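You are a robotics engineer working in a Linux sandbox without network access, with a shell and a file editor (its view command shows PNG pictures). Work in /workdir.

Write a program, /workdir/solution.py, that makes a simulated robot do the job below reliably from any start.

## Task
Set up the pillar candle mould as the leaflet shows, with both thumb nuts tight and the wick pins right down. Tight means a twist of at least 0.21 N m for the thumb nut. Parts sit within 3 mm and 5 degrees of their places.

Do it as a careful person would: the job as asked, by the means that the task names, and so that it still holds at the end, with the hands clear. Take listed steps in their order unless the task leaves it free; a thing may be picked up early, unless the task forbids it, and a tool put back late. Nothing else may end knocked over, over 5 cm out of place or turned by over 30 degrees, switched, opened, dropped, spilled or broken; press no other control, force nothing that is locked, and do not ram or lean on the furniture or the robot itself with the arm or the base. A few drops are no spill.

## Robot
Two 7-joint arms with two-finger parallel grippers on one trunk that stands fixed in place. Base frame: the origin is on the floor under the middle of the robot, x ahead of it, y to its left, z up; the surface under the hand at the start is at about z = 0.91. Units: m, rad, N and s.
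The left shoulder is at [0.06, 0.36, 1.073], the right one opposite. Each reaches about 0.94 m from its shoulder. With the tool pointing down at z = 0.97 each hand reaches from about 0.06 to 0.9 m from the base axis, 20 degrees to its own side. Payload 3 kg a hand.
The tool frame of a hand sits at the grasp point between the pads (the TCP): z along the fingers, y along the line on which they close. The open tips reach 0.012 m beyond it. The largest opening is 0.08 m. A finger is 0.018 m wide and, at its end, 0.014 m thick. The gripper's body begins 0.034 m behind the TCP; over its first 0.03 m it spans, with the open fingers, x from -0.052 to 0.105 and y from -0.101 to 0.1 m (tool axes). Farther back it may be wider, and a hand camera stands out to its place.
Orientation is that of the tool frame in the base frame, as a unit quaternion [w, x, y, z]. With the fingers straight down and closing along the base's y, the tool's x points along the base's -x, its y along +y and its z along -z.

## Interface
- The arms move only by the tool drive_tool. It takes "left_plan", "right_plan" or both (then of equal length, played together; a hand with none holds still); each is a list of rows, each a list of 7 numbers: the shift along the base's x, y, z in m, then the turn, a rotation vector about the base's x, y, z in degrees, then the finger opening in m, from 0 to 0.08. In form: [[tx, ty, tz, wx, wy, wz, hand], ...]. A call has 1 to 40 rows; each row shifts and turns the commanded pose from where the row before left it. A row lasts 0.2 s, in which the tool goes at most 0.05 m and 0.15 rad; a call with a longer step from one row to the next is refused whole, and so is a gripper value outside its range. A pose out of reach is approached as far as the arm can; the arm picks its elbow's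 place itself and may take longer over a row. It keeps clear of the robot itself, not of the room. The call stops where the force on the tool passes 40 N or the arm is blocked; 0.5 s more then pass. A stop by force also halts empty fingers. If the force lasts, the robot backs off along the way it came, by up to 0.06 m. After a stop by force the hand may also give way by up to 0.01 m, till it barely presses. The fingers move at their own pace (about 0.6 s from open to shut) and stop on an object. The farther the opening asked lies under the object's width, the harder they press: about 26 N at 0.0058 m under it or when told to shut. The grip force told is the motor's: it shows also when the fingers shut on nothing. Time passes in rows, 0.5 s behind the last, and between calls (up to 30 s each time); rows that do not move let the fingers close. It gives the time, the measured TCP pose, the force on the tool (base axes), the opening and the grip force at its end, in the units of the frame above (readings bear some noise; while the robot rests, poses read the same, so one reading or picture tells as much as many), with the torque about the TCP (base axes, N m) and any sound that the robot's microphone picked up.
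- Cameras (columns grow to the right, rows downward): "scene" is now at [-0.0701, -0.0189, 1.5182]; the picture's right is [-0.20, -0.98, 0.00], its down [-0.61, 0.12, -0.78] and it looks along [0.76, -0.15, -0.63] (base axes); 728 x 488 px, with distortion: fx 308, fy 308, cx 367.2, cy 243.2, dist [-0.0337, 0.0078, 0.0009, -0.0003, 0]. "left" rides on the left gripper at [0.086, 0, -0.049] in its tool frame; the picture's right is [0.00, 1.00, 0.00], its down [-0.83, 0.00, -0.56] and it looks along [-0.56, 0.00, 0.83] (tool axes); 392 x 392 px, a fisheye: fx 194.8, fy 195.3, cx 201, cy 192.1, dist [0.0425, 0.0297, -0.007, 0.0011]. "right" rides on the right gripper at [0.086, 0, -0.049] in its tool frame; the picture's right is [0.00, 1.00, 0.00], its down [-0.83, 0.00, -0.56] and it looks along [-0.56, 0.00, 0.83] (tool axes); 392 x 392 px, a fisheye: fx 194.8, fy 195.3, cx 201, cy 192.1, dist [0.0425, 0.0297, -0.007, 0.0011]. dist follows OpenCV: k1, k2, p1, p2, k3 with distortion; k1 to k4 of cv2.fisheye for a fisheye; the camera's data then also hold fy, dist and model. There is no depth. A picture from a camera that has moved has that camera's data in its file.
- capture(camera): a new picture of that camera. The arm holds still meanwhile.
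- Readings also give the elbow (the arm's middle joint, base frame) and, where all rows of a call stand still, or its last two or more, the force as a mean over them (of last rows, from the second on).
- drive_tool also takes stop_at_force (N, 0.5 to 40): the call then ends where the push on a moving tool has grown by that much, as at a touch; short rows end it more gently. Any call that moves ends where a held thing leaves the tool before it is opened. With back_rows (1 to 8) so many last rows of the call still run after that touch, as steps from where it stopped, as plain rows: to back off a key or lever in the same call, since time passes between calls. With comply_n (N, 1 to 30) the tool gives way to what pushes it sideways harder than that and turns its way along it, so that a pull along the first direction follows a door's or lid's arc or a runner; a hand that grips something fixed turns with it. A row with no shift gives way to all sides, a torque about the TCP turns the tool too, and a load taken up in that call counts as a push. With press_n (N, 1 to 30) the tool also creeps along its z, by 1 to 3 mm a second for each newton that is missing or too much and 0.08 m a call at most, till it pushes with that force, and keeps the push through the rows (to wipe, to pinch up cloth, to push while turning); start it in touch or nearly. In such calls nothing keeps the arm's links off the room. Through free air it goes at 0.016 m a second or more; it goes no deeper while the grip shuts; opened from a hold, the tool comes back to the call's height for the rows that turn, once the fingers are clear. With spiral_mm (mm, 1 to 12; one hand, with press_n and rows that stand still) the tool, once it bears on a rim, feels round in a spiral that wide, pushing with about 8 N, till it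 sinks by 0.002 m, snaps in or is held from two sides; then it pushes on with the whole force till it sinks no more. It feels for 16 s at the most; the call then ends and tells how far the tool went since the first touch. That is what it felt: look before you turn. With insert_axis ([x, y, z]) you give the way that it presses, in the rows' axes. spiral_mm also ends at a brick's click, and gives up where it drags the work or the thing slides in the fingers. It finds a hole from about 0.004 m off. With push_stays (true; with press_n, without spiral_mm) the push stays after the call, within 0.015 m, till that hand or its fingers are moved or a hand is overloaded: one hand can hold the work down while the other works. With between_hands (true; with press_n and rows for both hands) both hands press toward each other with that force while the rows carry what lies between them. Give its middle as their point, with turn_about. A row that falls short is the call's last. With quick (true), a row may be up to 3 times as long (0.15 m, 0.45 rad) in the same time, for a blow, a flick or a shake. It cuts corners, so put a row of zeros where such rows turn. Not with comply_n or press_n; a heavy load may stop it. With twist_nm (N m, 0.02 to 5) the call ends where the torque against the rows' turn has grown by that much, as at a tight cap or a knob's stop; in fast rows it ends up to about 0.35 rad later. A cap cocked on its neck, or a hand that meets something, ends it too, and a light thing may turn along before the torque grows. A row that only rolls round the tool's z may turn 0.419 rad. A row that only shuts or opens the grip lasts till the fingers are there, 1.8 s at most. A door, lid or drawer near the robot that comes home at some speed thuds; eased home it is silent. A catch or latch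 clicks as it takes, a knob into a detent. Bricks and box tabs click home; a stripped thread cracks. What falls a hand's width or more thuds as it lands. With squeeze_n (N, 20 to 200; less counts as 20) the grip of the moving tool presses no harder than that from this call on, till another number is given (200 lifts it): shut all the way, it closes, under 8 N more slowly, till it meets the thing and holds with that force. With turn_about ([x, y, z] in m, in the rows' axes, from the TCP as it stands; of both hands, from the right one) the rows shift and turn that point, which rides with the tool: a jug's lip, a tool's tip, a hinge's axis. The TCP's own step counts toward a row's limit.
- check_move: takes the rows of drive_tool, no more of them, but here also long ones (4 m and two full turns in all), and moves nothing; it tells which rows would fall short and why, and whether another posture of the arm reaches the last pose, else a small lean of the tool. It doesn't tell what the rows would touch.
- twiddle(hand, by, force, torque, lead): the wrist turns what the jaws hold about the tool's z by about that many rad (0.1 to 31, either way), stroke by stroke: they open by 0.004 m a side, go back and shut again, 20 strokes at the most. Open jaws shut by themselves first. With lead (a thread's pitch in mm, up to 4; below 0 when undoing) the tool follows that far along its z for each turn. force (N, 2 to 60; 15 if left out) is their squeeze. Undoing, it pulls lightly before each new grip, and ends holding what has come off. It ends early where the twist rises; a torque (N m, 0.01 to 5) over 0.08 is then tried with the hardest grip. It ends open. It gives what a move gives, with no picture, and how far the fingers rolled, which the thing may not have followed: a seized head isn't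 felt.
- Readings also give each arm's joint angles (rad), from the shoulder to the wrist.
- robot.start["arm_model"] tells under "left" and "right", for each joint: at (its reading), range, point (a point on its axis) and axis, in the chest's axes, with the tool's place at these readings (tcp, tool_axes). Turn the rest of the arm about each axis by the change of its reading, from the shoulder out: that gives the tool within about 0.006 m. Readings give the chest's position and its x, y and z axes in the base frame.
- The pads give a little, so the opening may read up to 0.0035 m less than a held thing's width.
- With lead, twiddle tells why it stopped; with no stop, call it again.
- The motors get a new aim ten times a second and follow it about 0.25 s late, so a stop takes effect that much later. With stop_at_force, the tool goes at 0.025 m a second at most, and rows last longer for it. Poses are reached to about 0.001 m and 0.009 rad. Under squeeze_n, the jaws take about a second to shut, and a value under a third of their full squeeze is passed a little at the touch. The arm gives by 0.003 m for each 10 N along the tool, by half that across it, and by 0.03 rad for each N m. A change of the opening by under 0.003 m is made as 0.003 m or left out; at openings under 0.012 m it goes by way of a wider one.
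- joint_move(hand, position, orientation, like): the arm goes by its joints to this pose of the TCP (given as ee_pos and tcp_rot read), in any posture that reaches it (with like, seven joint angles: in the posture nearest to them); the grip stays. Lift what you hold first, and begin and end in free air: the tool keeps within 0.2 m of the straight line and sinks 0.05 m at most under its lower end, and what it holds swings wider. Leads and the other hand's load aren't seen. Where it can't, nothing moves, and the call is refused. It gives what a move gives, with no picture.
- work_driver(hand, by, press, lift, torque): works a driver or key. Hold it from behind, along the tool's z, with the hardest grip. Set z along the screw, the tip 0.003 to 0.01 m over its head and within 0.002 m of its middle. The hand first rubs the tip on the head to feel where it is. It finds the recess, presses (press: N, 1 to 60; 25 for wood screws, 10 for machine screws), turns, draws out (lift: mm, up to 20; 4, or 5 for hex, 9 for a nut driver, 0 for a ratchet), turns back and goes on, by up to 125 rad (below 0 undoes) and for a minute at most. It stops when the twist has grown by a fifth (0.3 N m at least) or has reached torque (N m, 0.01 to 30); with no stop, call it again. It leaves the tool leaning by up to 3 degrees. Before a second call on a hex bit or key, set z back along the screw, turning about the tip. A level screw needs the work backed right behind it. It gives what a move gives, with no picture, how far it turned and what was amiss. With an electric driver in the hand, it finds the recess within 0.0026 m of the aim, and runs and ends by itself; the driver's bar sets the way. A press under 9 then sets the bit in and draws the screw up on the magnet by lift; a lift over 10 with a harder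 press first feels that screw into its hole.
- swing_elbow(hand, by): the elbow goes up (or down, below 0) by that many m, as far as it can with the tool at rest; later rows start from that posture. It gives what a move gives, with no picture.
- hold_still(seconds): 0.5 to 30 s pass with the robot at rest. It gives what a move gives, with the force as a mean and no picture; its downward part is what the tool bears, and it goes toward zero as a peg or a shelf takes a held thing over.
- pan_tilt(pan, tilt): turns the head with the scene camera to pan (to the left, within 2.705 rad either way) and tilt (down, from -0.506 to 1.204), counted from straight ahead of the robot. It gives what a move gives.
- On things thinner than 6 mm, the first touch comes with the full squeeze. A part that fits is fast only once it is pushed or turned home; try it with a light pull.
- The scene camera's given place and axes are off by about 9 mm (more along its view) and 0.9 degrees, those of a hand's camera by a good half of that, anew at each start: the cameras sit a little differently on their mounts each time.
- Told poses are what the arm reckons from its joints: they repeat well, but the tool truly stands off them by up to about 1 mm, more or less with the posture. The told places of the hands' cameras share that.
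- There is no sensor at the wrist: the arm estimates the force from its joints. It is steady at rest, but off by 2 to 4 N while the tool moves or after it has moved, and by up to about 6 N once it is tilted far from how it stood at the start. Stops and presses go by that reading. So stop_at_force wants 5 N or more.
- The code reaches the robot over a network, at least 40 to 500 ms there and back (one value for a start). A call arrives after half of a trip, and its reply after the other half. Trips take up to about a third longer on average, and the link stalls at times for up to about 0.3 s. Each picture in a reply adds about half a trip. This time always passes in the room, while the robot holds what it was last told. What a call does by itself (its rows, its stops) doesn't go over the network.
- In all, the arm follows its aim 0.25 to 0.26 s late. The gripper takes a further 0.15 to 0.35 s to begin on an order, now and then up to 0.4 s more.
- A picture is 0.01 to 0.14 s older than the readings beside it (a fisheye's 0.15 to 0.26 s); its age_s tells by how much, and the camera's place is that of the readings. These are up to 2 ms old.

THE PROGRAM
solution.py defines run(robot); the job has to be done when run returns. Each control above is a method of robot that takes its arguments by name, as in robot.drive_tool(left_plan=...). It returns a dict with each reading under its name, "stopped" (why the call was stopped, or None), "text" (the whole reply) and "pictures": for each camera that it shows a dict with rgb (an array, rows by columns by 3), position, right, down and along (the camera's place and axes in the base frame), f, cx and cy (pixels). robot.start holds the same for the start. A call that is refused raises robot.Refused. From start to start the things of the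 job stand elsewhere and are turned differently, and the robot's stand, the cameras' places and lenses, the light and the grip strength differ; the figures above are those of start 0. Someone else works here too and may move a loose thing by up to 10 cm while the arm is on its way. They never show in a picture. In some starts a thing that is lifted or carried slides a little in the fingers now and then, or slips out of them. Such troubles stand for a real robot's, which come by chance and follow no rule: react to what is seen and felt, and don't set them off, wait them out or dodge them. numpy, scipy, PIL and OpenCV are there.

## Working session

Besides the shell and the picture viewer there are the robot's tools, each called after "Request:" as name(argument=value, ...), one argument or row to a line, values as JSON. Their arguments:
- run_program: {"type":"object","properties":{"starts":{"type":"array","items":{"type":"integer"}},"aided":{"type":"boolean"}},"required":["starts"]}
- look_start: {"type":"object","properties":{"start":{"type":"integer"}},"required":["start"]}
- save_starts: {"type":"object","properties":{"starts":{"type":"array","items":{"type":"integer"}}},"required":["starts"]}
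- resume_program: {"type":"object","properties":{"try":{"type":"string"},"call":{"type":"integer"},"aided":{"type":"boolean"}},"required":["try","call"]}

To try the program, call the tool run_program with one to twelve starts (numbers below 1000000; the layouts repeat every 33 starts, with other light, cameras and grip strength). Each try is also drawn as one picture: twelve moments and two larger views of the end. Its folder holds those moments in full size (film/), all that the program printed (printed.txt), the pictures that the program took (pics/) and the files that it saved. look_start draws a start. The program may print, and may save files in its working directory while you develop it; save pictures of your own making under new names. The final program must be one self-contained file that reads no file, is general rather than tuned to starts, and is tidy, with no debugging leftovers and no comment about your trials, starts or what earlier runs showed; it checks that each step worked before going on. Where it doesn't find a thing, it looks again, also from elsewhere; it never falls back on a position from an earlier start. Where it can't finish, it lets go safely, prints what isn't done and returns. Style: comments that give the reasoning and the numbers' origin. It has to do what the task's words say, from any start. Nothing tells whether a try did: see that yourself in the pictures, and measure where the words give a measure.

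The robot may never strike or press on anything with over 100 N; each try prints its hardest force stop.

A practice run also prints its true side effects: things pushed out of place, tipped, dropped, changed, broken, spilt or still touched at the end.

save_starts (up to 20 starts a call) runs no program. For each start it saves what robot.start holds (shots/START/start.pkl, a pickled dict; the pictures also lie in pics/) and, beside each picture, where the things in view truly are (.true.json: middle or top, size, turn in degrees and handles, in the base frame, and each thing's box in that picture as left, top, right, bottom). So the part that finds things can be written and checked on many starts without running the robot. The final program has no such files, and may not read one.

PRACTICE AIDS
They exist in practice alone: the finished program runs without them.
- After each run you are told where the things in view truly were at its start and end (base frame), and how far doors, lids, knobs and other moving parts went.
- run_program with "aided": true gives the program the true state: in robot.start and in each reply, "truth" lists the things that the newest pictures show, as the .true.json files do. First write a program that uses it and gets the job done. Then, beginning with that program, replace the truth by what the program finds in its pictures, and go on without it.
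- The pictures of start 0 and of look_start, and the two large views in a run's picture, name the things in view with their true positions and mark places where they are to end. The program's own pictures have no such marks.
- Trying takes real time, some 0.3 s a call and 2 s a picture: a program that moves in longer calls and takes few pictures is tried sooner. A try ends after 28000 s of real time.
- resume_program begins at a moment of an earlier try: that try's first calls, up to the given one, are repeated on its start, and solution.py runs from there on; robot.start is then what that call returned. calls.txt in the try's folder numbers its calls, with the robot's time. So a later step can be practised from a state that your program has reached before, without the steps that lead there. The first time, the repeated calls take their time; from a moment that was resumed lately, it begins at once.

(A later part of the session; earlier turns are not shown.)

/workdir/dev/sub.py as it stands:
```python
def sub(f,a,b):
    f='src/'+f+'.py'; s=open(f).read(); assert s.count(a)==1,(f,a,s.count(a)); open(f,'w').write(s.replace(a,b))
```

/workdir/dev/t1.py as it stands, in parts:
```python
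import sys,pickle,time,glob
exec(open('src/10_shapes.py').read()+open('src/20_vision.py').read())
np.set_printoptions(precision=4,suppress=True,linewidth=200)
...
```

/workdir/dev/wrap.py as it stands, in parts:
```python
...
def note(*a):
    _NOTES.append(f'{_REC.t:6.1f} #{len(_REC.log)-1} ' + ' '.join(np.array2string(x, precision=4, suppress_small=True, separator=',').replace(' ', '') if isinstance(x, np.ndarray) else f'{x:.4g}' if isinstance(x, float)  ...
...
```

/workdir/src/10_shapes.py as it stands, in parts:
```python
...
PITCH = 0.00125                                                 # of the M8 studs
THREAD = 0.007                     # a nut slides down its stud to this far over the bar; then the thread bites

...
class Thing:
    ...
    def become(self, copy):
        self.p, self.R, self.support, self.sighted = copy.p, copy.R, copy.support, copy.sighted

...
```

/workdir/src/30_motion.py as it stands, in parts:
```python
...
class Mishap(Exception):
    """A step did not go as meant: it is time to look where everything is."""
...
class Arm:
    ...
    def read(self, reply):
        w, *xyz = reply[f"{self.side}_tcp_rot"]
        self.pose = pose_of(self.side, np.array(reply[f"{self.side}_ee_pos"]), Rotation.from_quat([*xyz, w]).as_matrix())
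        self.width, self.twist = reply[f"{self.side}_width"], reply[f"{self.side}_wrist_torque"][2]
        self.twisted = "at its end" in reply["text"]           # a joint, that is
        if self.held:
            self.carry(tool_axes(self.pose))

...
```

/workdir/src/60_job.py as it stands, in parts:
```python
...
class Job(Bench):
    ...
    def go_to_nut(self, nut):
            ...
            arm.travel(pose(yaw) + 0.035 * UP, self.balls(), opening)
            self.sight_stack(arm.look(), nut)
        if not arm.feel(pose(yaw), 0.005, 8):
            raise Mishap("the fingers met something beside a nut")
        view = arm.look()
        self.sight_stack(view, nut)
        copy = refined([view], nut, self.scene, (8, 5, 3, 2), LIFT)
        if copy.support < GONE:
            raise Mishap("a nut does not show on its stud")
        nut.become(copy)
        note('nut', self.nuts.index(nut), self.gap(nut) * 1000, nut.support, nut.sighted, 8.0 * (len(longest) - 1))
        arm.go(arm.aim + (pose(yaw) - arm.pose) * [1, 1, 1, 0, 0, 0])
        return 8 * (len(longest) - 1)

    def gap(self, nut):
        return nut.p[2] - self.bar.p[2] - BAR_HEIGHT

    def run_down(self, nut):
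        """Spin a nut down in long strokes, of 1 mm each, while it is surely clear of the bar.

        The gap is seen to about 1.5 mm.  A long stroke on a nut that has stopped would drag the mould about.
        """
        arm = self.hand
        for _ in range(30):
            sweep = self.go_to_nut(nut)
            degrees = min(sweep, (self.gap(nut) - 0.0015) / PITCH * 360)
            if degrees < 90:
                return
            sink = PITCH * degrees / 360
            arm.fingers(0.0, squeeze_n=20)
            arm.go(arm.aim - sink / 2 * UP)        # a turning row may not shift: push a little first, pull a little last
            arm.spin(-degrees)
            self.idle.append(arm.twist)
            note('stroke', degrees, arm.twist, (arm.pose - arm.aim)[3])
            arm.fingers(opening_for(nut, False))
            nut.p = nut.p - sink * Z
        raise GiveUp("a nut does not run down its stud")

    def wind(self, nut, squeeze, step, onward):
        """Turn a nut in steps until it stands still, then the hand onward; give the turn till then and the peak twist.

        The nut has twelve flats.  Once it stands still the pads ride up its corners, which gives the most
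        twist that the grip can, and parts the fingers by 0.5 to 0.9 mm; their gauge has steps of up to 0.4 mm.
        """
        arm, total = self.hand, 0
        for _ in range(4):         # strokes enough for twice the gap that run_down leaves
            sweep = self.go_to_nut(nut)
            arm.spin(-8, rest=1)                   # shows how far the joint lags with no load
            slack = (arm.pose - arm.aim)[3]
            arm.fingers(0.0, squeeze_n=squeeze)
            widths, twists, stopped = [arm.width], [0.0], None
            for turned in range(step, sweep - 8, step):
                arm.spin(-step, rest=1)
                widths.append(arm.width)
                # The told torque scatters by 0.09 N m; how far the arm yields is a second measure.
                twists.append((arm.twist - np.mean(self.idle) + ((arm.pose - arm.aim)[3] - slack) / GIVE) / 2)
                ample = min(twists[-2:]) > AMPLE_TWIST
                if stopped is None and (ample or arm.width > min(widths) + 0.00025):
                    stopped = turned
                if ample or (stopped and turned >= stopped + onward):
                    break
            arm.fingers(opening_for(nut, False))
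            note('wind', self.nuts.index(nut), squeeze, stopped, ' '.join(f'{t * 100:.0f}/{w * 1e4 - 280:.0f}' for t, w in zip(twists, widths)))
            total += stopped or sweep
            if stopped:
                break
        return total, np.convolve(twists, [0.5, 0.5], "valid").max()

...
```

```bash
cd /workdir && cat src/50_plan.py src/30_motion.py
```

```text
# ---------------------------------------------------------------------------------------------
# Choosing grasps
# ---------------------------------------------------------------------------------------------
class Grip(NamedTuple):
    tips: float        # the fingertips' height over the part's foot
    squeeze: float     # N
    leans: tuple       # for fitting it, best first; 10 shows the camera a little more of the seat
    entry: float       # how high over its seat the foot first meets what it has to pass


GRIPS = {"cone": Grip(0.0072, 20, (10, 0, 20, -10, 30), PLATE_HEIGHT - CONE_SEAT),     # tips just over the plate
         "tube": Grip(0.057, 30, (10, 0, 20, -10, 30, -20), CONE_HEIGHT - FLANGE_HEIGHT),   # palm just over the rim
         "bar": Grip(0.002, 40, (10, 0, 20, -10), STUD_HEIGHT - BAR_SEAT),
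         "nut": Grip(0.002, 30, (0, 10, -10), STUD_HEIGHT - NUT_SEAT - THREAD),
         "pin": Grip(PIN_SHAFT + 0.0015, 30, (10, 0, -10, 20, -20), PIN_SHAFT)}
FERRY_LEANS = (10, 0, 20, 30, -10, -20, 35, 40, 45, 50, 55)      # leaning outwards lengthens the reach
FALLEN_LEANS = (45, 40, 35, 30, 20, 10, 0, -10, -20, -25, -30, -35, 50)    # as far as the worktop lets the hand lean
SKEWS = ((0,), (10, -10), (20, -20), (35, -35), (50, -50))       # the closing pads turn a lying part square
ROOMY = 0.010          # more clearance than this is no better
SNUG = 0.002           # with less, it pays to make room first
TIGHT = -0.002         # the least that will do: the hand's boxes are 2 to 4 mm larger than the hand


def opening_for(part, wide):
    """Wide to take a part up, as its place is less sure then; barely open to let go among its neighbours."""
    return min(part.width + (0.015 if part.kind == "pin" and part.tilt < 25 else 0.022) * (1 if wide else 0.5), 0.08)


def stands(part):
    """Upright on the worktop or, for a pin, in its holder."""
    return part.tilt < 2 and part.p[2] < TABLE + (0.008 if part.kind == "pin" else 0.002)


class Grasp(NamedTuple):
    room: float        # the hand's clearance
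    side: str
    pose: np.ndarray
    hold: tuple


def grasp_pose(part, yaw, lean, along=0.0):
    """The pose that holds a part, along its length by so much, with the fingertips at their height."""
    dip = 0.012 * np.cos(np.radians(lean)) + 0.009 * abs(np.sin(np.radians(lean)))
    point = part.middle + along * part.R[:, 2 if part.solids[0].round else 0]
    if part.tilt > 25:
        if part.kind in ("cone", "nut"):           # by the ends of the pads, so that the hand can lean further
            point = point - 0.006 * tool_axes([0, 0, 0, yaw, lean, 0])[:, 2]
        return np.array([*point[:2], max(point[2], part.heights()[0] + 0.0015 + dip), yaw, lean, 0])
    if lean > 42:      # at full stretch, hold it with the ends of the pads
        point = point + (0.008 if part.kind == "tube" else 0.003) * turn(Z, yaw) @ X
    return np.array([*point[:2], point[2] - part.solids[0].centre[2] + GRIPS[part.kind].tips + dip, yaw, lean, 0])


def gripped(part, point, axes):
    """A copy of a part as the closing pads leave it: midway between them and, if it lies, square to them."""
    across, axis = axes[:, 1], part.R[:, 2]
    lies = part.solids[0].round and 25 < part.tilt < 155
    swing = turn(Z, heading(axis - across * (axis @ across)) - heading(axis)) if lies else np.eye(3)
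    offset = swing @ (part.middle - point)
    return part.centred(point + offset - across * (offset @ across), swing @ part.R)


def put_pose(side, hold, place, yaw):
    """The pose at about this yaw that brings a part, so held, to a place; it may be turned where that does not show."""
    axes = place.R @ hold[1].T
    off = yaw - heading(np.cross(axes[:, 1], Z))
    axes = turn(Z, 180 * round(off / 180) if place.has_heading else off) @ axes
    pose = pose_of(side, place.centred(place.middle, axes @ hold[1]).p - axes @ hold[0], axes)
    pose[3] = yaw + wrap(pose[3] - yaw)
    return pose


def yaws_at(side, point, along=None):
    """The yaws that the last joint allows at a point: all round, or the two along a direction."""
    middle = middle_yaw(side, point)
    if along is None:
        return middle + np.arange(-YAW_RANGE, YAW_RANGE + 1, 4.0)
    return middle + wrap(heading(along) - middle + np.array([0, 180]))


def ranked(side, part, poses, hold_at, balls, opening, rise):
    """The grasps at those poses that are within reach and have room, the best first.

    The way straight up counts too, which at full stretch goes on a slant towards the shoulder.
    """
    boxes, options = HAND_BODY + finger_boxes(opening), []
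    balls = balls[np.linalg.norm(balls[:, :2] - poses[0][:2], axis=1) < 0.45]
    for pose in poses:
        spare = min(spare_reach(side, pose), spare_reach(side, pose + rise * UP))
        new = all((abs(pose - failed) > [0.01, 0.01, 0.01, 25, 4, 4]).any() for failed in part.failed)
        if new and spare > 0 and wrist_allows(side, pose):
            bonus = 0.1 * min(spare, 0.03) - 1e-5 * abs(pose[3] - middle_yaw(side, pose))
            options.append((min(clearance(side, pose, boxes, balls), ROOMY), bonus, pose))
    checked = []
    for room, bonus, pose in sorted(options, key=lambda option: -option[0] - option[1]):
        while checked and checked[0][0] >= room + bonus:
            yield checked.pop(0)[1]
        if room >= TIGHT:
            hold = hold_at(pose)
            for height in (0.02, 0.04, 0.065, 0.09, 0.12):
                lifted = within_reach(side, pose + height * UP)
                room = min(room, clearance(side, lifted, boxes, balls))
                if height > 0.05 and np.linalg.norm(lifted[:2] - pose[:2]) > 0.002:
                    room = min(room, clearance(side, lifted, boxes + [load_box(part, hold)], balls) + 0.004)
            if room >= TIGHT:
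                checked = sorted(checked + [(room + bonus, Grasp(room, side, pose, hold))], key=lambda option: -option[0])
    yield from (grasp for _, grasp in checked)


def takes(side, part, lean, balls, along=0.0, skew=0):
    """The grasps that pick a part up.

    The fingers close level, across the bar and square (but for skew) to the axis of a tilted part.  On
    a pin in the holder they close along the holder, which is the way it leans there, and so set it upright.
    """
    def hold_at(pose):
        return hold_of(gripped(part, pose[:3], tool_axes(pose)), pose[:3], tool_axes(pose))

    opening = opening_for(part, True)
    tilted = part.solids[0].round and part.has_heading
    direction = part.R[:, 2] if tilted else part.R[:, 0] if part.kind in ("bar", "pin") else None
    poses = [grasp_pose(part, yaw + skew, lean, along) for yaw in yaws_at(side, part.middle, direction)]
    if part.tilt > 25:     # the hand must not meet the part itself
        poses = [pose for pose in poses if clearance(side, pose, HAND_BODY + finger_boxes(opening - 0.004), part.cloud()) > 0]
    return ranked(side, part, poses, hold_at, balls, opening, 0.05 if part.kind == "pin" else 0.02) if poses else iter(())


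def best_put(side, hold, place, balls, rise):
    """The best grasp that brings a part, so held, to a place, or None.

    A pin can swing in the fingers along the hand's x.  With that along the bar, its tip cannot miss the bar.
    """
    if place.has_heading:
        yaws = yaws_at(side, place.middle, np.cross(place.R @ hold[1][1], Z))[:1 if place.kind == "pin" else 2]
    else:
        yaws = yaws_at(side, place.middle, place.R[:, 0] if place.kind == "pin" and abs(hold[1][2, 2]) > 0.9 else None)
    poses = [put_pose(side, hold, place, yaw) for yaw in yaws]
    return next(ranked(side, place, poses, lambda pose: hold, balls, opening_for(place, False), rise), None)


def usual_put(place, lean, balls):
    """The same for the right hand at a part's seat, with the part held in the usual way."""
    pose = grasp_pose(place, heading(place.R[:, 0]), lean)
    return best_put("right", hold_of(place, pose[:3], tool_axes(pose)), place, balls, GRIPS[place.kind].entry + 0.003)


def in_the_way(thing, grasp, opening, margin):
    """Whether the hand would come within margin of a thing, at a grasp or on its way up from it."""
    balls, boxes = thing.cloud() + [0, 0, 0, margin], HAND_BODY + finger_boxes(opening)
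    return any(clearance(grasp.side, grasp.pose + rise * UP, boxes, balls) < min(grasp.room, 0) for rise in (0, 0.03, 0.06))


def best_of(options):
    """Of (room, ...) options, best first: a later one has to win by 1 mm for each place further down."""
    best, best_merit = None, -np.inf
    for rank, option in enumerate(options):
        if ROOMY - 0.001 * rank <= best_merit:
            break
        if option and option[0] - 0.001 * rank > best_merit:
            best, best_merit = option, option[0] - 0.001 * rank
    return best


def direct_plan(part, seated, balls):
    """(room, take, put) for the right hand to fit a part in one go, or None."""
    def option(lean):
        plans = [(take, best_put("right", take.hold, seated, balls, GRIPS[part.kind].entry + 0.003))
                 for take in islice(takes("right", part, lean, balls), 1 if stands(part) else 2)]
        return max(((min(take.room, put.room), take, put) for take, put in plans if put), key=lambda plan: plan[0], default=None)

    return best_of(map(option, GRIPS[part.kind].leans if part.tilt < 25 else FALLEN_LEANS))


def any_grasp(part, balls):
    """(room, take, how the part is let go) to move a part about on the worktop with either hand, or None."""
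    sides = sorted(SHOULDER, key=lambda side: np.linalg.norm(part.p - SHOULDER[side]))
    if part.kind == "pin" or (part.tilt > 25 and part.solids[0].round):
        return righting(sides, part, balls)
    if part.kind == "bar":
        ways = [(lean, along) for along in (0, 0.03, -0.03, 0.06, -0.06) for lean in (10, 0)]
    else:
        ways = [(lean, 0.0) for lean in FERRY_LEANS]
    options = [(abs(lean - 10) + 600 * abs(along), next(takes(side, part, lean, balls, along), None))
               for side in sides for lean, along in ways]
    take = best_of(take for _, take in sorted(options, key=lambda option: option[0]) if take)
    return take and (take.room, take, part.resting(np.eye(3)))


def turned_down(part, hold, goal):
    """(cost, part) for the lean in which to let a held part go on the worktop with its tilt nearest to goal.

    Where the hand would touch first, a light part may drop by 12 mm; a millimetre of that costs a degree.
    """
    options = []
    for lean in np.arange(-55, 66, 2.5):
        axes = tool_axes([0, 0, 0, 0, lean, 0])
        place = part.resting(axes @ hold[1])
        body, tips = (place.p[2] - TABLE + ((corners - hold[0]) @ axes[2]).min()
                      for corners in (HAND_CORNERS, np.array([(0.009, 0, 0.012), (-0.009, 0, 0.012)])))
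        drop = max(0.0045 - body, 0.002 - tips, 0)
        if drop < (0.002 if part.kind == "tube" else 0.012):
            options.append((abs(place.tilt - goal) + 1000 * drop + 0.02 * abs(lean), place.moved(place.p + drop * Z)))
    return min(options, key=lambda option: option[0], default=(np.inf, None))


def righting(sides, part, balls):
    """Like any_grasp, for a fallen part: the hand leans one way to take it and the other way to let it go.

    That turns it by up to 90 degrees, so one that is upside down goes onto its side first, and squarely:
    a cone's weight lies only 3 mm from the edge of its flange, and tips it back from 97 degrees on.
    A pin cannot stand, and is laid down.
    """
    if part.kind == "tube":    # either end may go up; it is held near that one
        ways = [(0.025, 0), (-0.025, 180)]
    else:
        ways = [(0.0, FALLEN[part.kind][0] if part.kind == "pin" or part.tilt > 145 else 0)]
    options = []
    for skews in SKEWS:
        for side, (along, goal), lean, skew in product(sides, ways, FALLEN_LEANS, skews):
            for take in islice(takes(side, part, lean, balls, along, skew), 2):
                cost, place = turned_down(part, take.hold, goal)
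                options.append((cost + 2000 * max(0.004 - take.room, 0), take, place))
        if any(cost < np.inf and take.room > SNUG for cost, take, _ in options):
            break
    cost, take, place = min(options, key=lambda option: option[0], default=(np.inf, None, None))
    return (take.room, take, place) if cost < np.inf else None


# ---------------------------------------------------------------------------------------------
# Moving.  A pose is x, y, z, yaw, lean, roll; lean raises the camera's side of the hand.
# ---------------------------------------------------------------------------------------------
SHOULDER = {"left": np.array([0.06, 0.36, 1.073]), "right": np.array([0.06, -0.36, 1.073])}
DOWN = np.diag([-1.0, 1.0, -1.0])                  # the tool's axes with the fingers straight down
UP, YAW = np.eye(6)[2:4]
YAW_RANGE = 152                                    # either way from middle_yaw; the last joint has 164
UPPER_ARM, FOREARM = 0.327, 0.393                  # from joint to joint, by the arm model
WRIST_REACH = UPPER_ARM + FOREARM - 0.008          # the elbow does not straighten fully
LINK_RADIUS = 0.06
OVERHEAD = TABLE + STUD_HEIGHT + 0.025             # over all but the leaflet, even if a tube slides down to its rim


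def tool_axes(pose):
    return Rotation.from_euler("ZYX", pose[3:], degrees=True).as_matrix() @ DOWN


def middle_yaw(side, point):
    """The yaw at which the last joint is in the middle of its range: the hands sit at 45 degrees on it."""
    return heading(point[:3] - SHOULDER[side]) + (45 if side == "right" else -45)


def pose_of(side, point, axes):
    angles = Rotation.from_matrix(axes @ DOWN).as_euler("ZYX", degrees=True)
    middle = middle_yaw(side, point)
    return np.array([*point, middle + wrap(angles[0] - middle), *angles[1:]])


def wrist_of(side, pose, axes):
    """The middle of the wrist's hinge, and its axis: 0.207 behind the TCP and 0.088 aside (arm model)."""
    back = pose[:3] - 0.207 * axes[:, 2]
    hinge = unit(np.cross(Z, back - SHOULDER[side]))
    return back - 0.088 * unit(np.cross(axes[:, 2], hinge)), hinge


def spare_reach(side, pose):
    return WRIST_REACH - np.linalg.norm(wrist_of(side, pose, tool_axes(pose))[0] - SHOULDER[side])


def wrist_allows(side, pose):
    """A strong lean takes from the last joint's range.  Towards the shoulder it folds the hand onto
    the forearm; outwards past the forearm's line, the wrist flips over."""
    axes = tool_axes(pose)
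    outward = np.degrees(np.arcsin(axes[:, 2] @ unit((pose[:3] - SHOULDER[side]) * [1, 1, 0])))
    sideways = np.sqrt(max(pose[4] ** 2 - outward ** 2, 0))
    span = wrist_of(side, pose, axes)[0] - SHOULDER[side]
    at_wrist = np.arccos(min((FOREARM ** 2 + span @ span - UPPER_ARM ** 2) / (2 * FOREARM * np.linalg.norm(span)), 1))
    forearm_lean = angle_between(span, -Z) - np.degrees(at_wrist) - 12         # it is cranked by 12 degrees
    return (-42 < outward < forearm_lean - 5 + sideways / 2
            and abs(pose[3] - middle_yaw(side, pose)) <= YAW_RANGE + 6 - max(sideways - 35, 0))


def hold_of(part, point, axes):
    """A part's place and axes in the frame of a tool at this point and with these axes."""
    return (part.p - point) @ axes, axes.T @ part.R


def drawn_in(side, pose, by):
    return pose + by * np.append(unit((SHOULDER[side] - pose[:3]) * [1, 1, 0]), [0, 0, 0])


def within_reach(side, pose):
    """The pose, drawn in towards the shoulder as far as the arm's length demands."""
    for _ in range(3):
        pose = drawn_in(side, pose, max(-spare_reach(side, pose), 0))
    return pose


def load_box(part, hold):
    skin = part.moved(*hold).cloud()[:, :3]
    return tuple(np.stack([skin.min(0), skin.max(0)], 1).ravel())


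def clearance(side, pose, boxes, balls):
    """The least gap between the room (balls, and the worktop) and the hand (boxes) or forearm."""
    axes, boxes = tool_axes(pose), np.array(boxes)
    centres, halves = (boxes[:, 1::2] + boxes[:, ::2]) / 2, (boxes[:, 1::2] - boxes[:, ::2]) / 2
    lows = pose[2] + centres @ axes[2] - halves @ abs(axes[2])
    gaps = [pose[2] + (HAND_CORNERS @ axes[2]).min() - TABLE]
    balls = balls[balls[:, 2] + balls[:, 3] > lows.min()]      # what lies under the fingertips is not in the way
    near = balls[np.linalg.norm(balls[:, :2] - pose[:2], axis=1) < 0.2]
    if len(near):
        q = abs(((near[:, :3] - pose[:3]) @ axes)[:, None] - centres) - halves
        gaps.append(((np.linalg.norm(np.maximum(q, 0), axis=2) + np.minimum(q.max(2), 0)).min(1) - near[:, 3]).min())
    wrist, hinge = wrist_of(side, pose, axes)
    inward, back = unit(SHOULDER[side] - wrist), pose[:3] - 0.207 * axes[:, 2]
    links = np.array([back, (back + wrist) / 2] + [wrist + a * inward + b * hinge for a in (0, 0.08, 0.16) for b in (-0.06, 0, 0.06)])
    gaps.append(links[:, 2].min() - LINK_RADIUS - TABLE)
    high = balls[balls[:, 2] > links[:, 2].min() - LINK_RADIUS - 0.03]
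    if len(high):
        gaps.append(np.linalg.norm(high[:, None, :3] - links, axis=2).min() - LINK_RADIUS)
    return min(gaps)


def steps_between(start, end, stride, degrees=7.5):
    """Poses after start up to end; a row may go 0.05 m and 8.6 degrees."""
    count = int(np.ceil(max(np.linalg.norm((end - start)[:3]) / stride, np.linalg.norm((end - start)[3:]) / degrees, 1)))
    return list(np.linspace(start, end, count + 1)[1:])


class Mishap(Exception):
    """A step did not go as meant: it is time to look where everything is."""

    def __init__(self, what, lost=None):
        super().__init__(what)
        self.lost = lost           # the part, if any, that may be anywhere now


class GiveUp(Exception):
    """The job cannot go on."""


class Arm:
    def __init__(self, robot, side):
        self.robot, self.side = robot, side
        self.mount = np.zeros(6)                   # the camera's offset from its told seat; found by fit
        self.held, self.hold = None, None          # the part in the fingers; its place and axes in the tool frame
        self.read(robot.start)
        self.aim, self.opening = self.pose, float(np.clip(self.width, 0, 0.08))

    def read(self, reply):
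        w, *xyz = reply[f"{self.side}_tcp_rot"]
        self.pose = pose_of(self.side, np.array(reply[f"{self.side}_ee_pos"]), Rotation.from_quat([*xyz, w]).as_matrix())
        self.width, self.twist = reply[f"{self.side}_width"], reply[f"{self.side}_wrist_torque"][2]
        self.twisted = "at its end" in reply["text"]           # a joint, that is
        if self.held:
            self.carry(tool_axes(self.pose))

    def carry(self, axes):
        self.held.p, self.held.R = self.pose[:3] + axes @ self.hold[0], axes @ self.hold[1]

    def boxes(self):
        """The hand with what it holds."""
        if not self.held:
            return HAND_BODY + finger_boxes(self.opening)
        return HAND_BODY + finger_boxes(self.width) + [load_box(self.held, self.hold)]

    def follow(self, poses, opening=None, degrees=8.4, **options):
        """Drive through poses, a row each where that is allowed.  False where the robot stopped or fell short."""
        self.opening = self.opening if opening is None else float(opening)
        poses = [p for a, b in zip([self.aim] + poses, poses) for p in steps_between(a, b, 0.049, degrees)]
        for first in range(0, len(poses), 40):
            chain = [self.aim] + poses[first:first + 40]
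            rows = [[*(b - a)[:3], *Rotation.from_matrix(tool_axes(b) @ tool_axes(a).T).as_rotvec(degrees=True), self.opening]
                    for a, b in zip(chain, chain[1:])]
            reply = self.robot.drive_tool(**{f"{self.side}_plan": np.round(rows, 6).tolist()}, **options)
            self.read(reply)
            short = bool(reply["stopped"]) or "out of reach" in reply["text"]
            self.aim = self.pose if short else chain[-1]       # the robot, too, takes up again from where it stands
            if self.held and (self.width < self.held.width - 0.007 or "left the tool" in reply["text"]):
                part, self.held = self.held, None
                raise Mishap(f"the {part.name} slipped out of the fingers", part)
            if short:
                return False
        return True

    def go(self, pose, stride=0.04, rest=0, opening=None, **options):
        return self.follow(steps_between(self.aim, pose, stride) + [pose] * rest, opening, **options)

    def fingers(self, opening, **options):
        """The first row lasts until the fingers are there; the others let them settle."""
        self.follow([self.aim] * 3, opening, **options)

    def feel(self, pose, stride, force):
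        """Go to pose unless something is in the way.  The force is only an estimate, so a first stop may be false."""
        return any(self.go(pose, stride, rest=2, stop_at_force=force) or np.linalg.norm((self.pose - pose)[:3]) < 0.002 for _ in range(2))

    def spin(self, degrees, rest=0):
        """Turn about the tool's own axis, which a row may do by 24 degrees."""
        self.follow([self.aim + degrees * YAW] * (1 + rest), degrees=23)

    def settle(self, pose):
        """Friction in the joints leaves the tool up to 1 mm and half a degree short: aim past the pose."""
        for _ in range(4):
            miss = pose - self.pose
            if np.linalg.norm(miss[:3]) < 0.00035 and np.linalg.norm(miss[3:]) < 0.2:
                break
            self.go(self.aim + (0.7 if np.linalg.norm(miss[:3]) < 0.001 else 1.0) * miss, stride=0.01, rest=2)

    def look(self):
        """A picture; the last move has to have ended at rest, as the picture is up to 0.26 s old."""
        view = View(self.robot.capture(camera=self.side)["pictures"][self.side], self.pose[:3], self.width, self.mount)
        if self.held:
            self.carry(view.tool)
        return view

    def untwist(self):
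        """Rows cannot bring back an arm with a joint at its end: rise, and go by the joints to the first posture."""
        if self.twisted:
            place, turned, joints = (list(self.robot.start[f"{self.side}_{key}"]) for key in ("ee_pos", "tcp_rot", "joint angles"))
            self.go(within_reach(self.side, self.aim + (place[2] - self.aim[2]) * UP))
            self.read(self.robot.joint_move(hand=self.side, position=place, orientation=turned, like=joints))
            self.aim = self.pose

    def travel(self, pose, balls, opening=None):
        """Up, across and down to pose, by the lowest of a few routes that is clear."""
        def lowest(at):
            return min(np.array(np.meshgrid(b[0:2], b[2:4], b[4:6])).reshape(3, -1).T.dot(tool_axes(at)[2]).min() for b in boxes)

        def leg(corners, stride):
            return [within_reach(self.side, p) for a, b in zip(corners, corners[1:]) if abs(b - a).max() > 1e-4
                    for p in steps_between(a, b, stride)]

        def margin(corners):
            return min(clearance(self.side, p, boxes, balls) for p in leg(corners, 0.035) + corners[-1:])

        boxes, routes = self.boxes(), []
        base = max(OVERHEAD - min(lowest(self.aim), lowest(pose)), min(self.aim[2], pose[2]))
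        for height in base + np.array([0, 0.04, 0.08]):
            start, end = (within_reach(self.side, np.array([*p[:2], max(p[2], height), *p[3:]])) for p in (self.aim, pose))
            # Drawn in towards the shoulder, the hand is off the leaflet and can turn whatever its lean.
            routes += [[start, drawn_in(self.side, start, by), drawn_in(self.side, end, by), end] for by in (0, 0.06, 0.12, 0.2)]
        route = next((r for r in routes if margin(r) > 0.01), None) or max(routes, key=margin)
        up, down = (leg(ends, 0.025) for ends in ([self.aim, np.array([*self.aim[:2], *route[0][2:]])],
                                                  [np.array([*pose[:2], *route[-1][2:]]), pose]))
        # The arm follows a row late, so a row's rest keeps it from cutting the corners.
        if up and not self.follow(up + up[-1:]):
            self.untwist()
            raise Mishap("the hand was stopped on its way up")
        self.follow(leg(route, 0.04) + route[-1:] * 2 + down + [pose] * 2, opening)
        if np.linalg.norm((self.pose - pose)[:3]) > 0.015:
            self.untwist()
            raise Mishap("the hand did not get where it was sent")
        self.aim = self.pose                       # rows are steps, so their sum drifts off the true pose by some mm
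```

```bash
cd /workdir && cp -r src bak/src_044 && cat > /tmp/ed.py <<'E'
exec(open('dev/sub.py').read())
sub('10_shapes', "THREAD = 0.007                     # a nut", "THREAD = 0.0075                    # a nut")
sub('60_job', """            raise Mishap("a nut does not show on its stud")
        nut.become(copy)
        note('nut', self.nuts.index(nut), self.gap(nut) * 1000, nut.support, nut.sighted, 8.0 * (len(longest) - 1))
""", """            raise Mishap("a nut does not show on its stud")
        # Counted turns give its height to 0.2 mm, the picture to 3 mm; but only that shows if it has not followed.
        nut.p = np.append(nut.p[:2], np.clip(nut.p[2], copy.p[2] - 0.003, copy.p[2] + 0.003))
        note('nut', self.nuts.index(nut), self.gap(copy) * 1000, copy.support, copy.sighted, 8.0 * (len(longest) - 1), 'count', self.gap(nut) * 1000)
""")
sub('60_job', '''        """Spin a nut down in long strokes, of 1 mm each, while it is surely clear of the bar.

        The gap is seen to about 1.5 mm.  A long stroke on a nut that has stopped would drag the mould about.
        """''', '''        """Spin a nut down in long strokes, of 1 mm each, until it is 0.8 mm over the bar.

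        It must not touch yet: the bar would rock on the nearest tube, and its far end rise by 14 times as much.
        """''')
sub('60_job', "(self.gap(nut) - 0.0015) / PITCH * 360", "(self.gap(nut) - 0.0008) / PITCH * 360")
sub('60_job', "        for _ in range(4):         # strokes enough for twice the gap that run_down leaves", "        for _ in range(4):         # strokes enough even if the count of turns is 3 mm out")
E
python3 /tmp/ed.py && grep -n "THREAD" src/*.py && cat dev/build.sh dev/final.sh
```

```text
src/10_shapes.py:41:THREAD = 0.0075                    # a nut slides down its stud to this far over the bar; then the thread bites
src/40_bench.py:101:            nut.seat = np.array([x, 0, NUT_SEAT + THREAD])
src/50_plan.py:16:         "nut": Grip(0.002, 30, (0, 10, -10), STUD_HEIGHT - NUT_SEAT - THREAD),
#!/bin/bash
# build.sh            practice build;  build.sh "KINDS=..;DROPS=..;SKIP_CLAMP=..;LAST=0" with drops
cd /workdir
if [ -z "$1" ]; then cat src/*.py dev/wrap.py > solution.py; else (cat src/*.py dev/wrap.py; echo "$1"; cat dev/fault.py) > solution.py; fi
python3 -c "import solution"
#!/bin/bash
cd /workdir
cat src/*.py | grep -v -E '^\s*note\(' > solution.py
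python3 -c "import solution"
```

```bash
cd /workdir && for s in 7 10 11 14; do echo == $s; cat runs/044_start$s/printed.txt; grep -n -B0 -A12 "DROP" runs/044_start$s/notes.txt | tail -16 | cut -c1-170; done
```

```text
== 7
Trying again: the wide tube slipped out of the fingers.
Trying again: the wide cone does not go in.
Trying again: the narrow tube slipped out of the fingers.
Trying again: the medium tube slipped out of the fingers.
Stopping: I cannot find the medium tube.
Not done: medium tube, wide tube, bar, nut, nut, pin, pin, pin, tightening the nuts
37- 228.8 #107 stop stopped in row 3 (left hand): the force on the tool changed  
38- 228.8 #107 set down medium cone [0.528,0.144,0.91] 0 0.002603
--
152: 739.3 #405 DROP medium tube 1 14 [0.634,-0.1474,1.1497]
153- 739.3 #405 MISHAP the medium tube slipped out of the fingers
154- 757.2 #413 find stack 0.7584 [-0.3168,-0.6925,0.] -0.03033
155- 757.2 #413 identify medium tube 0.57/49t90 0.38/111t90 0.31/118t90 0.11/210t0
156- 757.2 #413 identify medium tube 0.63/324t20 0.63/324t160 0.63/323t20 0.63/323t20
157- 757.2 #413 seat? medium tube 0.02521 357 [0.4106,4.9956,0.] 0.5
158- 787.7 #427 find stack 0.7775 [0.1223,-0.0182,0.] 0.02781
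159- 787.7 #427 identify medium tube 0.25/274t90 0.24/271t90 0.16/250t90 0.05/432t0
160- 787.7 #427 identify medium tube 0.20/249t145 0.20/247t145 0.16/255t140 0.15/261t136
161- 787.7 #427 seat? medium tube 0.01879 745 [-2.141,3.6798,0.] 0.5
162- 821.2 #439 find stack 0.7698 [-0.0066,-0.0249,0.] 0.005876
163- 821.2 #439 identify medium tube 0.19/645t0 0.16/321t90 0.11/665t90 0.10/381t90
164- 821.2 #439 identify medium tube 0.29/194t151 0.25/205t114 0.23/244t39 0.23/211t69
== 10
Trying again: the medium cone slipped out of the fingers.
Trying again: the medium cone slipped out of the fingers.
Trying again: the wide cone slipped out of the fingers.
Trying again: the wide cone slipped out of the fingers.
Trying again: the wide tube slipped out of the fingers.
Trying again: the nut slipped out of the fingers.
Stopping: neither hand can get at the nut.
Not done: nut, pin, pin, pin, tightening the nuts
110- 688.2 #321 stack [-0.1817,0.7048] -0.2333 0.9639 135
111- 691.1 #323 stack [0.2083,0.0642] -0.03264 0.9444 140
--
155: 859.8 #424 DROP nut 4 11 [0.6785,-0.2807,1.0844]
156- 859.8 #424 MISHAP the nut slipped out of the fingers
157- 879.5 #433 find stack 0.8315 [-0.1015,-0.3183,0.] -0.2142
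158- 879.5 #433 identify nut 0.27/4t90 0.27/4t180 0.00/18t180 0.00/17t0
159- 879.5 #433 identify nut 0.95/101t28* 0.95/101t28 0.95/101t152 0.95/101t28
160- 879.5 #433 seat? nut 0.02577 194 [6.1933,-0.8407,0.] 0.8005
161- 910.9 #443 identify nut 0.32/57t0 0.23/64t0 0.20/70t180 0.09/121t90
162- 910.9 #443 identify nut 0.96/136t36* 0.96/135t36 0.96/135t36 0.96/135t36
163- 910.9 #443 seat? nut 0.01504 266 [2.4815,2.8255,0.] 0.8059
164- 910.9 #443 closer nut 0.8824 136 [0.6578,-0.2917,0.9391] 35.67
165- 910.9 #443 GIVE UP Traceback (most recent call last):
166-  File "solution.py", line 1814, in run
167-    job.work()
== 11
Trying again: the wide cone slipped out of the fingers.
Trying again: the medium tube slipped out of the fingers.
The nuts hold 0.61 and 0.54 N m.
Trying again: the pin slipped out of the fingers.
Stopping: neither hand can get at the pin.
Not done: pin, pin, pin
76- 395.8 #218 stack [0.7013,0.8394] -0.1902 0.9355 217
77- 398.3 #220 stack [-0.293,-0.2079] 0.1677 0.9225 209
--
190: 936.8 #575 DROP pin 2 19 [0.7164,-0.2693,1.1874]
191- 936.8 #575 MISHAP the pin slipped out of the fingers
192- 954.5 #583 find stack 0.8686 [-1.603,0.779,0.] -0.9764
193- 954.5 #583 identify pin 0.99/93t0 0.92/78t87* 0.94/31t0 0.67/10t87
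194- 982.2 #595 identify pin 0.89/96t87* 0.48/21t87 0.50/16t87 0.00/0t0
195- 982.2 #595 closer pin 0.8854 96 [0.8437,-0.2143,0.9172] 87.2
196- 982.2 #595 GIVE UP Traceback (most recent call last):
197-  File "solution.py", line 1814, in run
198-    job.work()
199-    ~~~~~~~~^^
200-  File "solution.py", line 1451, in work
201-    self.fit_part(part)
202-    ~~~~~~~~~~~~~^^^^^^
== 14
Trying again: the wide tube slipped out of the fingers.
Trying again: the bar slipped out of the fingers.
Stopping: neither hand can get at the bar.
Not done: bar, nut, nut, pin, pin, pin, tightening the nuts
78- 367.8 #213 stack [0.7694,1.2562] -0.04148 0.9697 75
79- 370.2 #215 stack [-0.2313,-0.3409] -0.2197 0.6133 75
--
88: 406.9 #242 DROP bar 2 11 [0.6625,-0.2162,1.1272]
89- 406.9 #242 MISHAP the bar slipped out of the fingers
90- 423.0 #250 find stack 0.8687 [-0.0708,-0.8286,0.] 0.08493
91- 423.0 #250 identify bar 1.00/397t0* 0.55/291t0 0.45/404t0 0.08/281t0
92- 452.9 #262 identify bar 0.97/473t0* 0.57/334t0 0.47/397t0 0.00/343t0
93- 452.9 #262 closer bar 0.9704 473 [0.5436,-0.232,0.916] 0
94- 452.9 #262 GIVE UP Traceback (most recent call last):
95-  File "solution.py", line 1814, in run
96-    job.work()
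97-    ~~~~~~~~^^
98-  File "solution.py", line 1451, in work
99-    self.fit_part(part)
100-    ~~~~~~~~~~~~~^^^^^^
```

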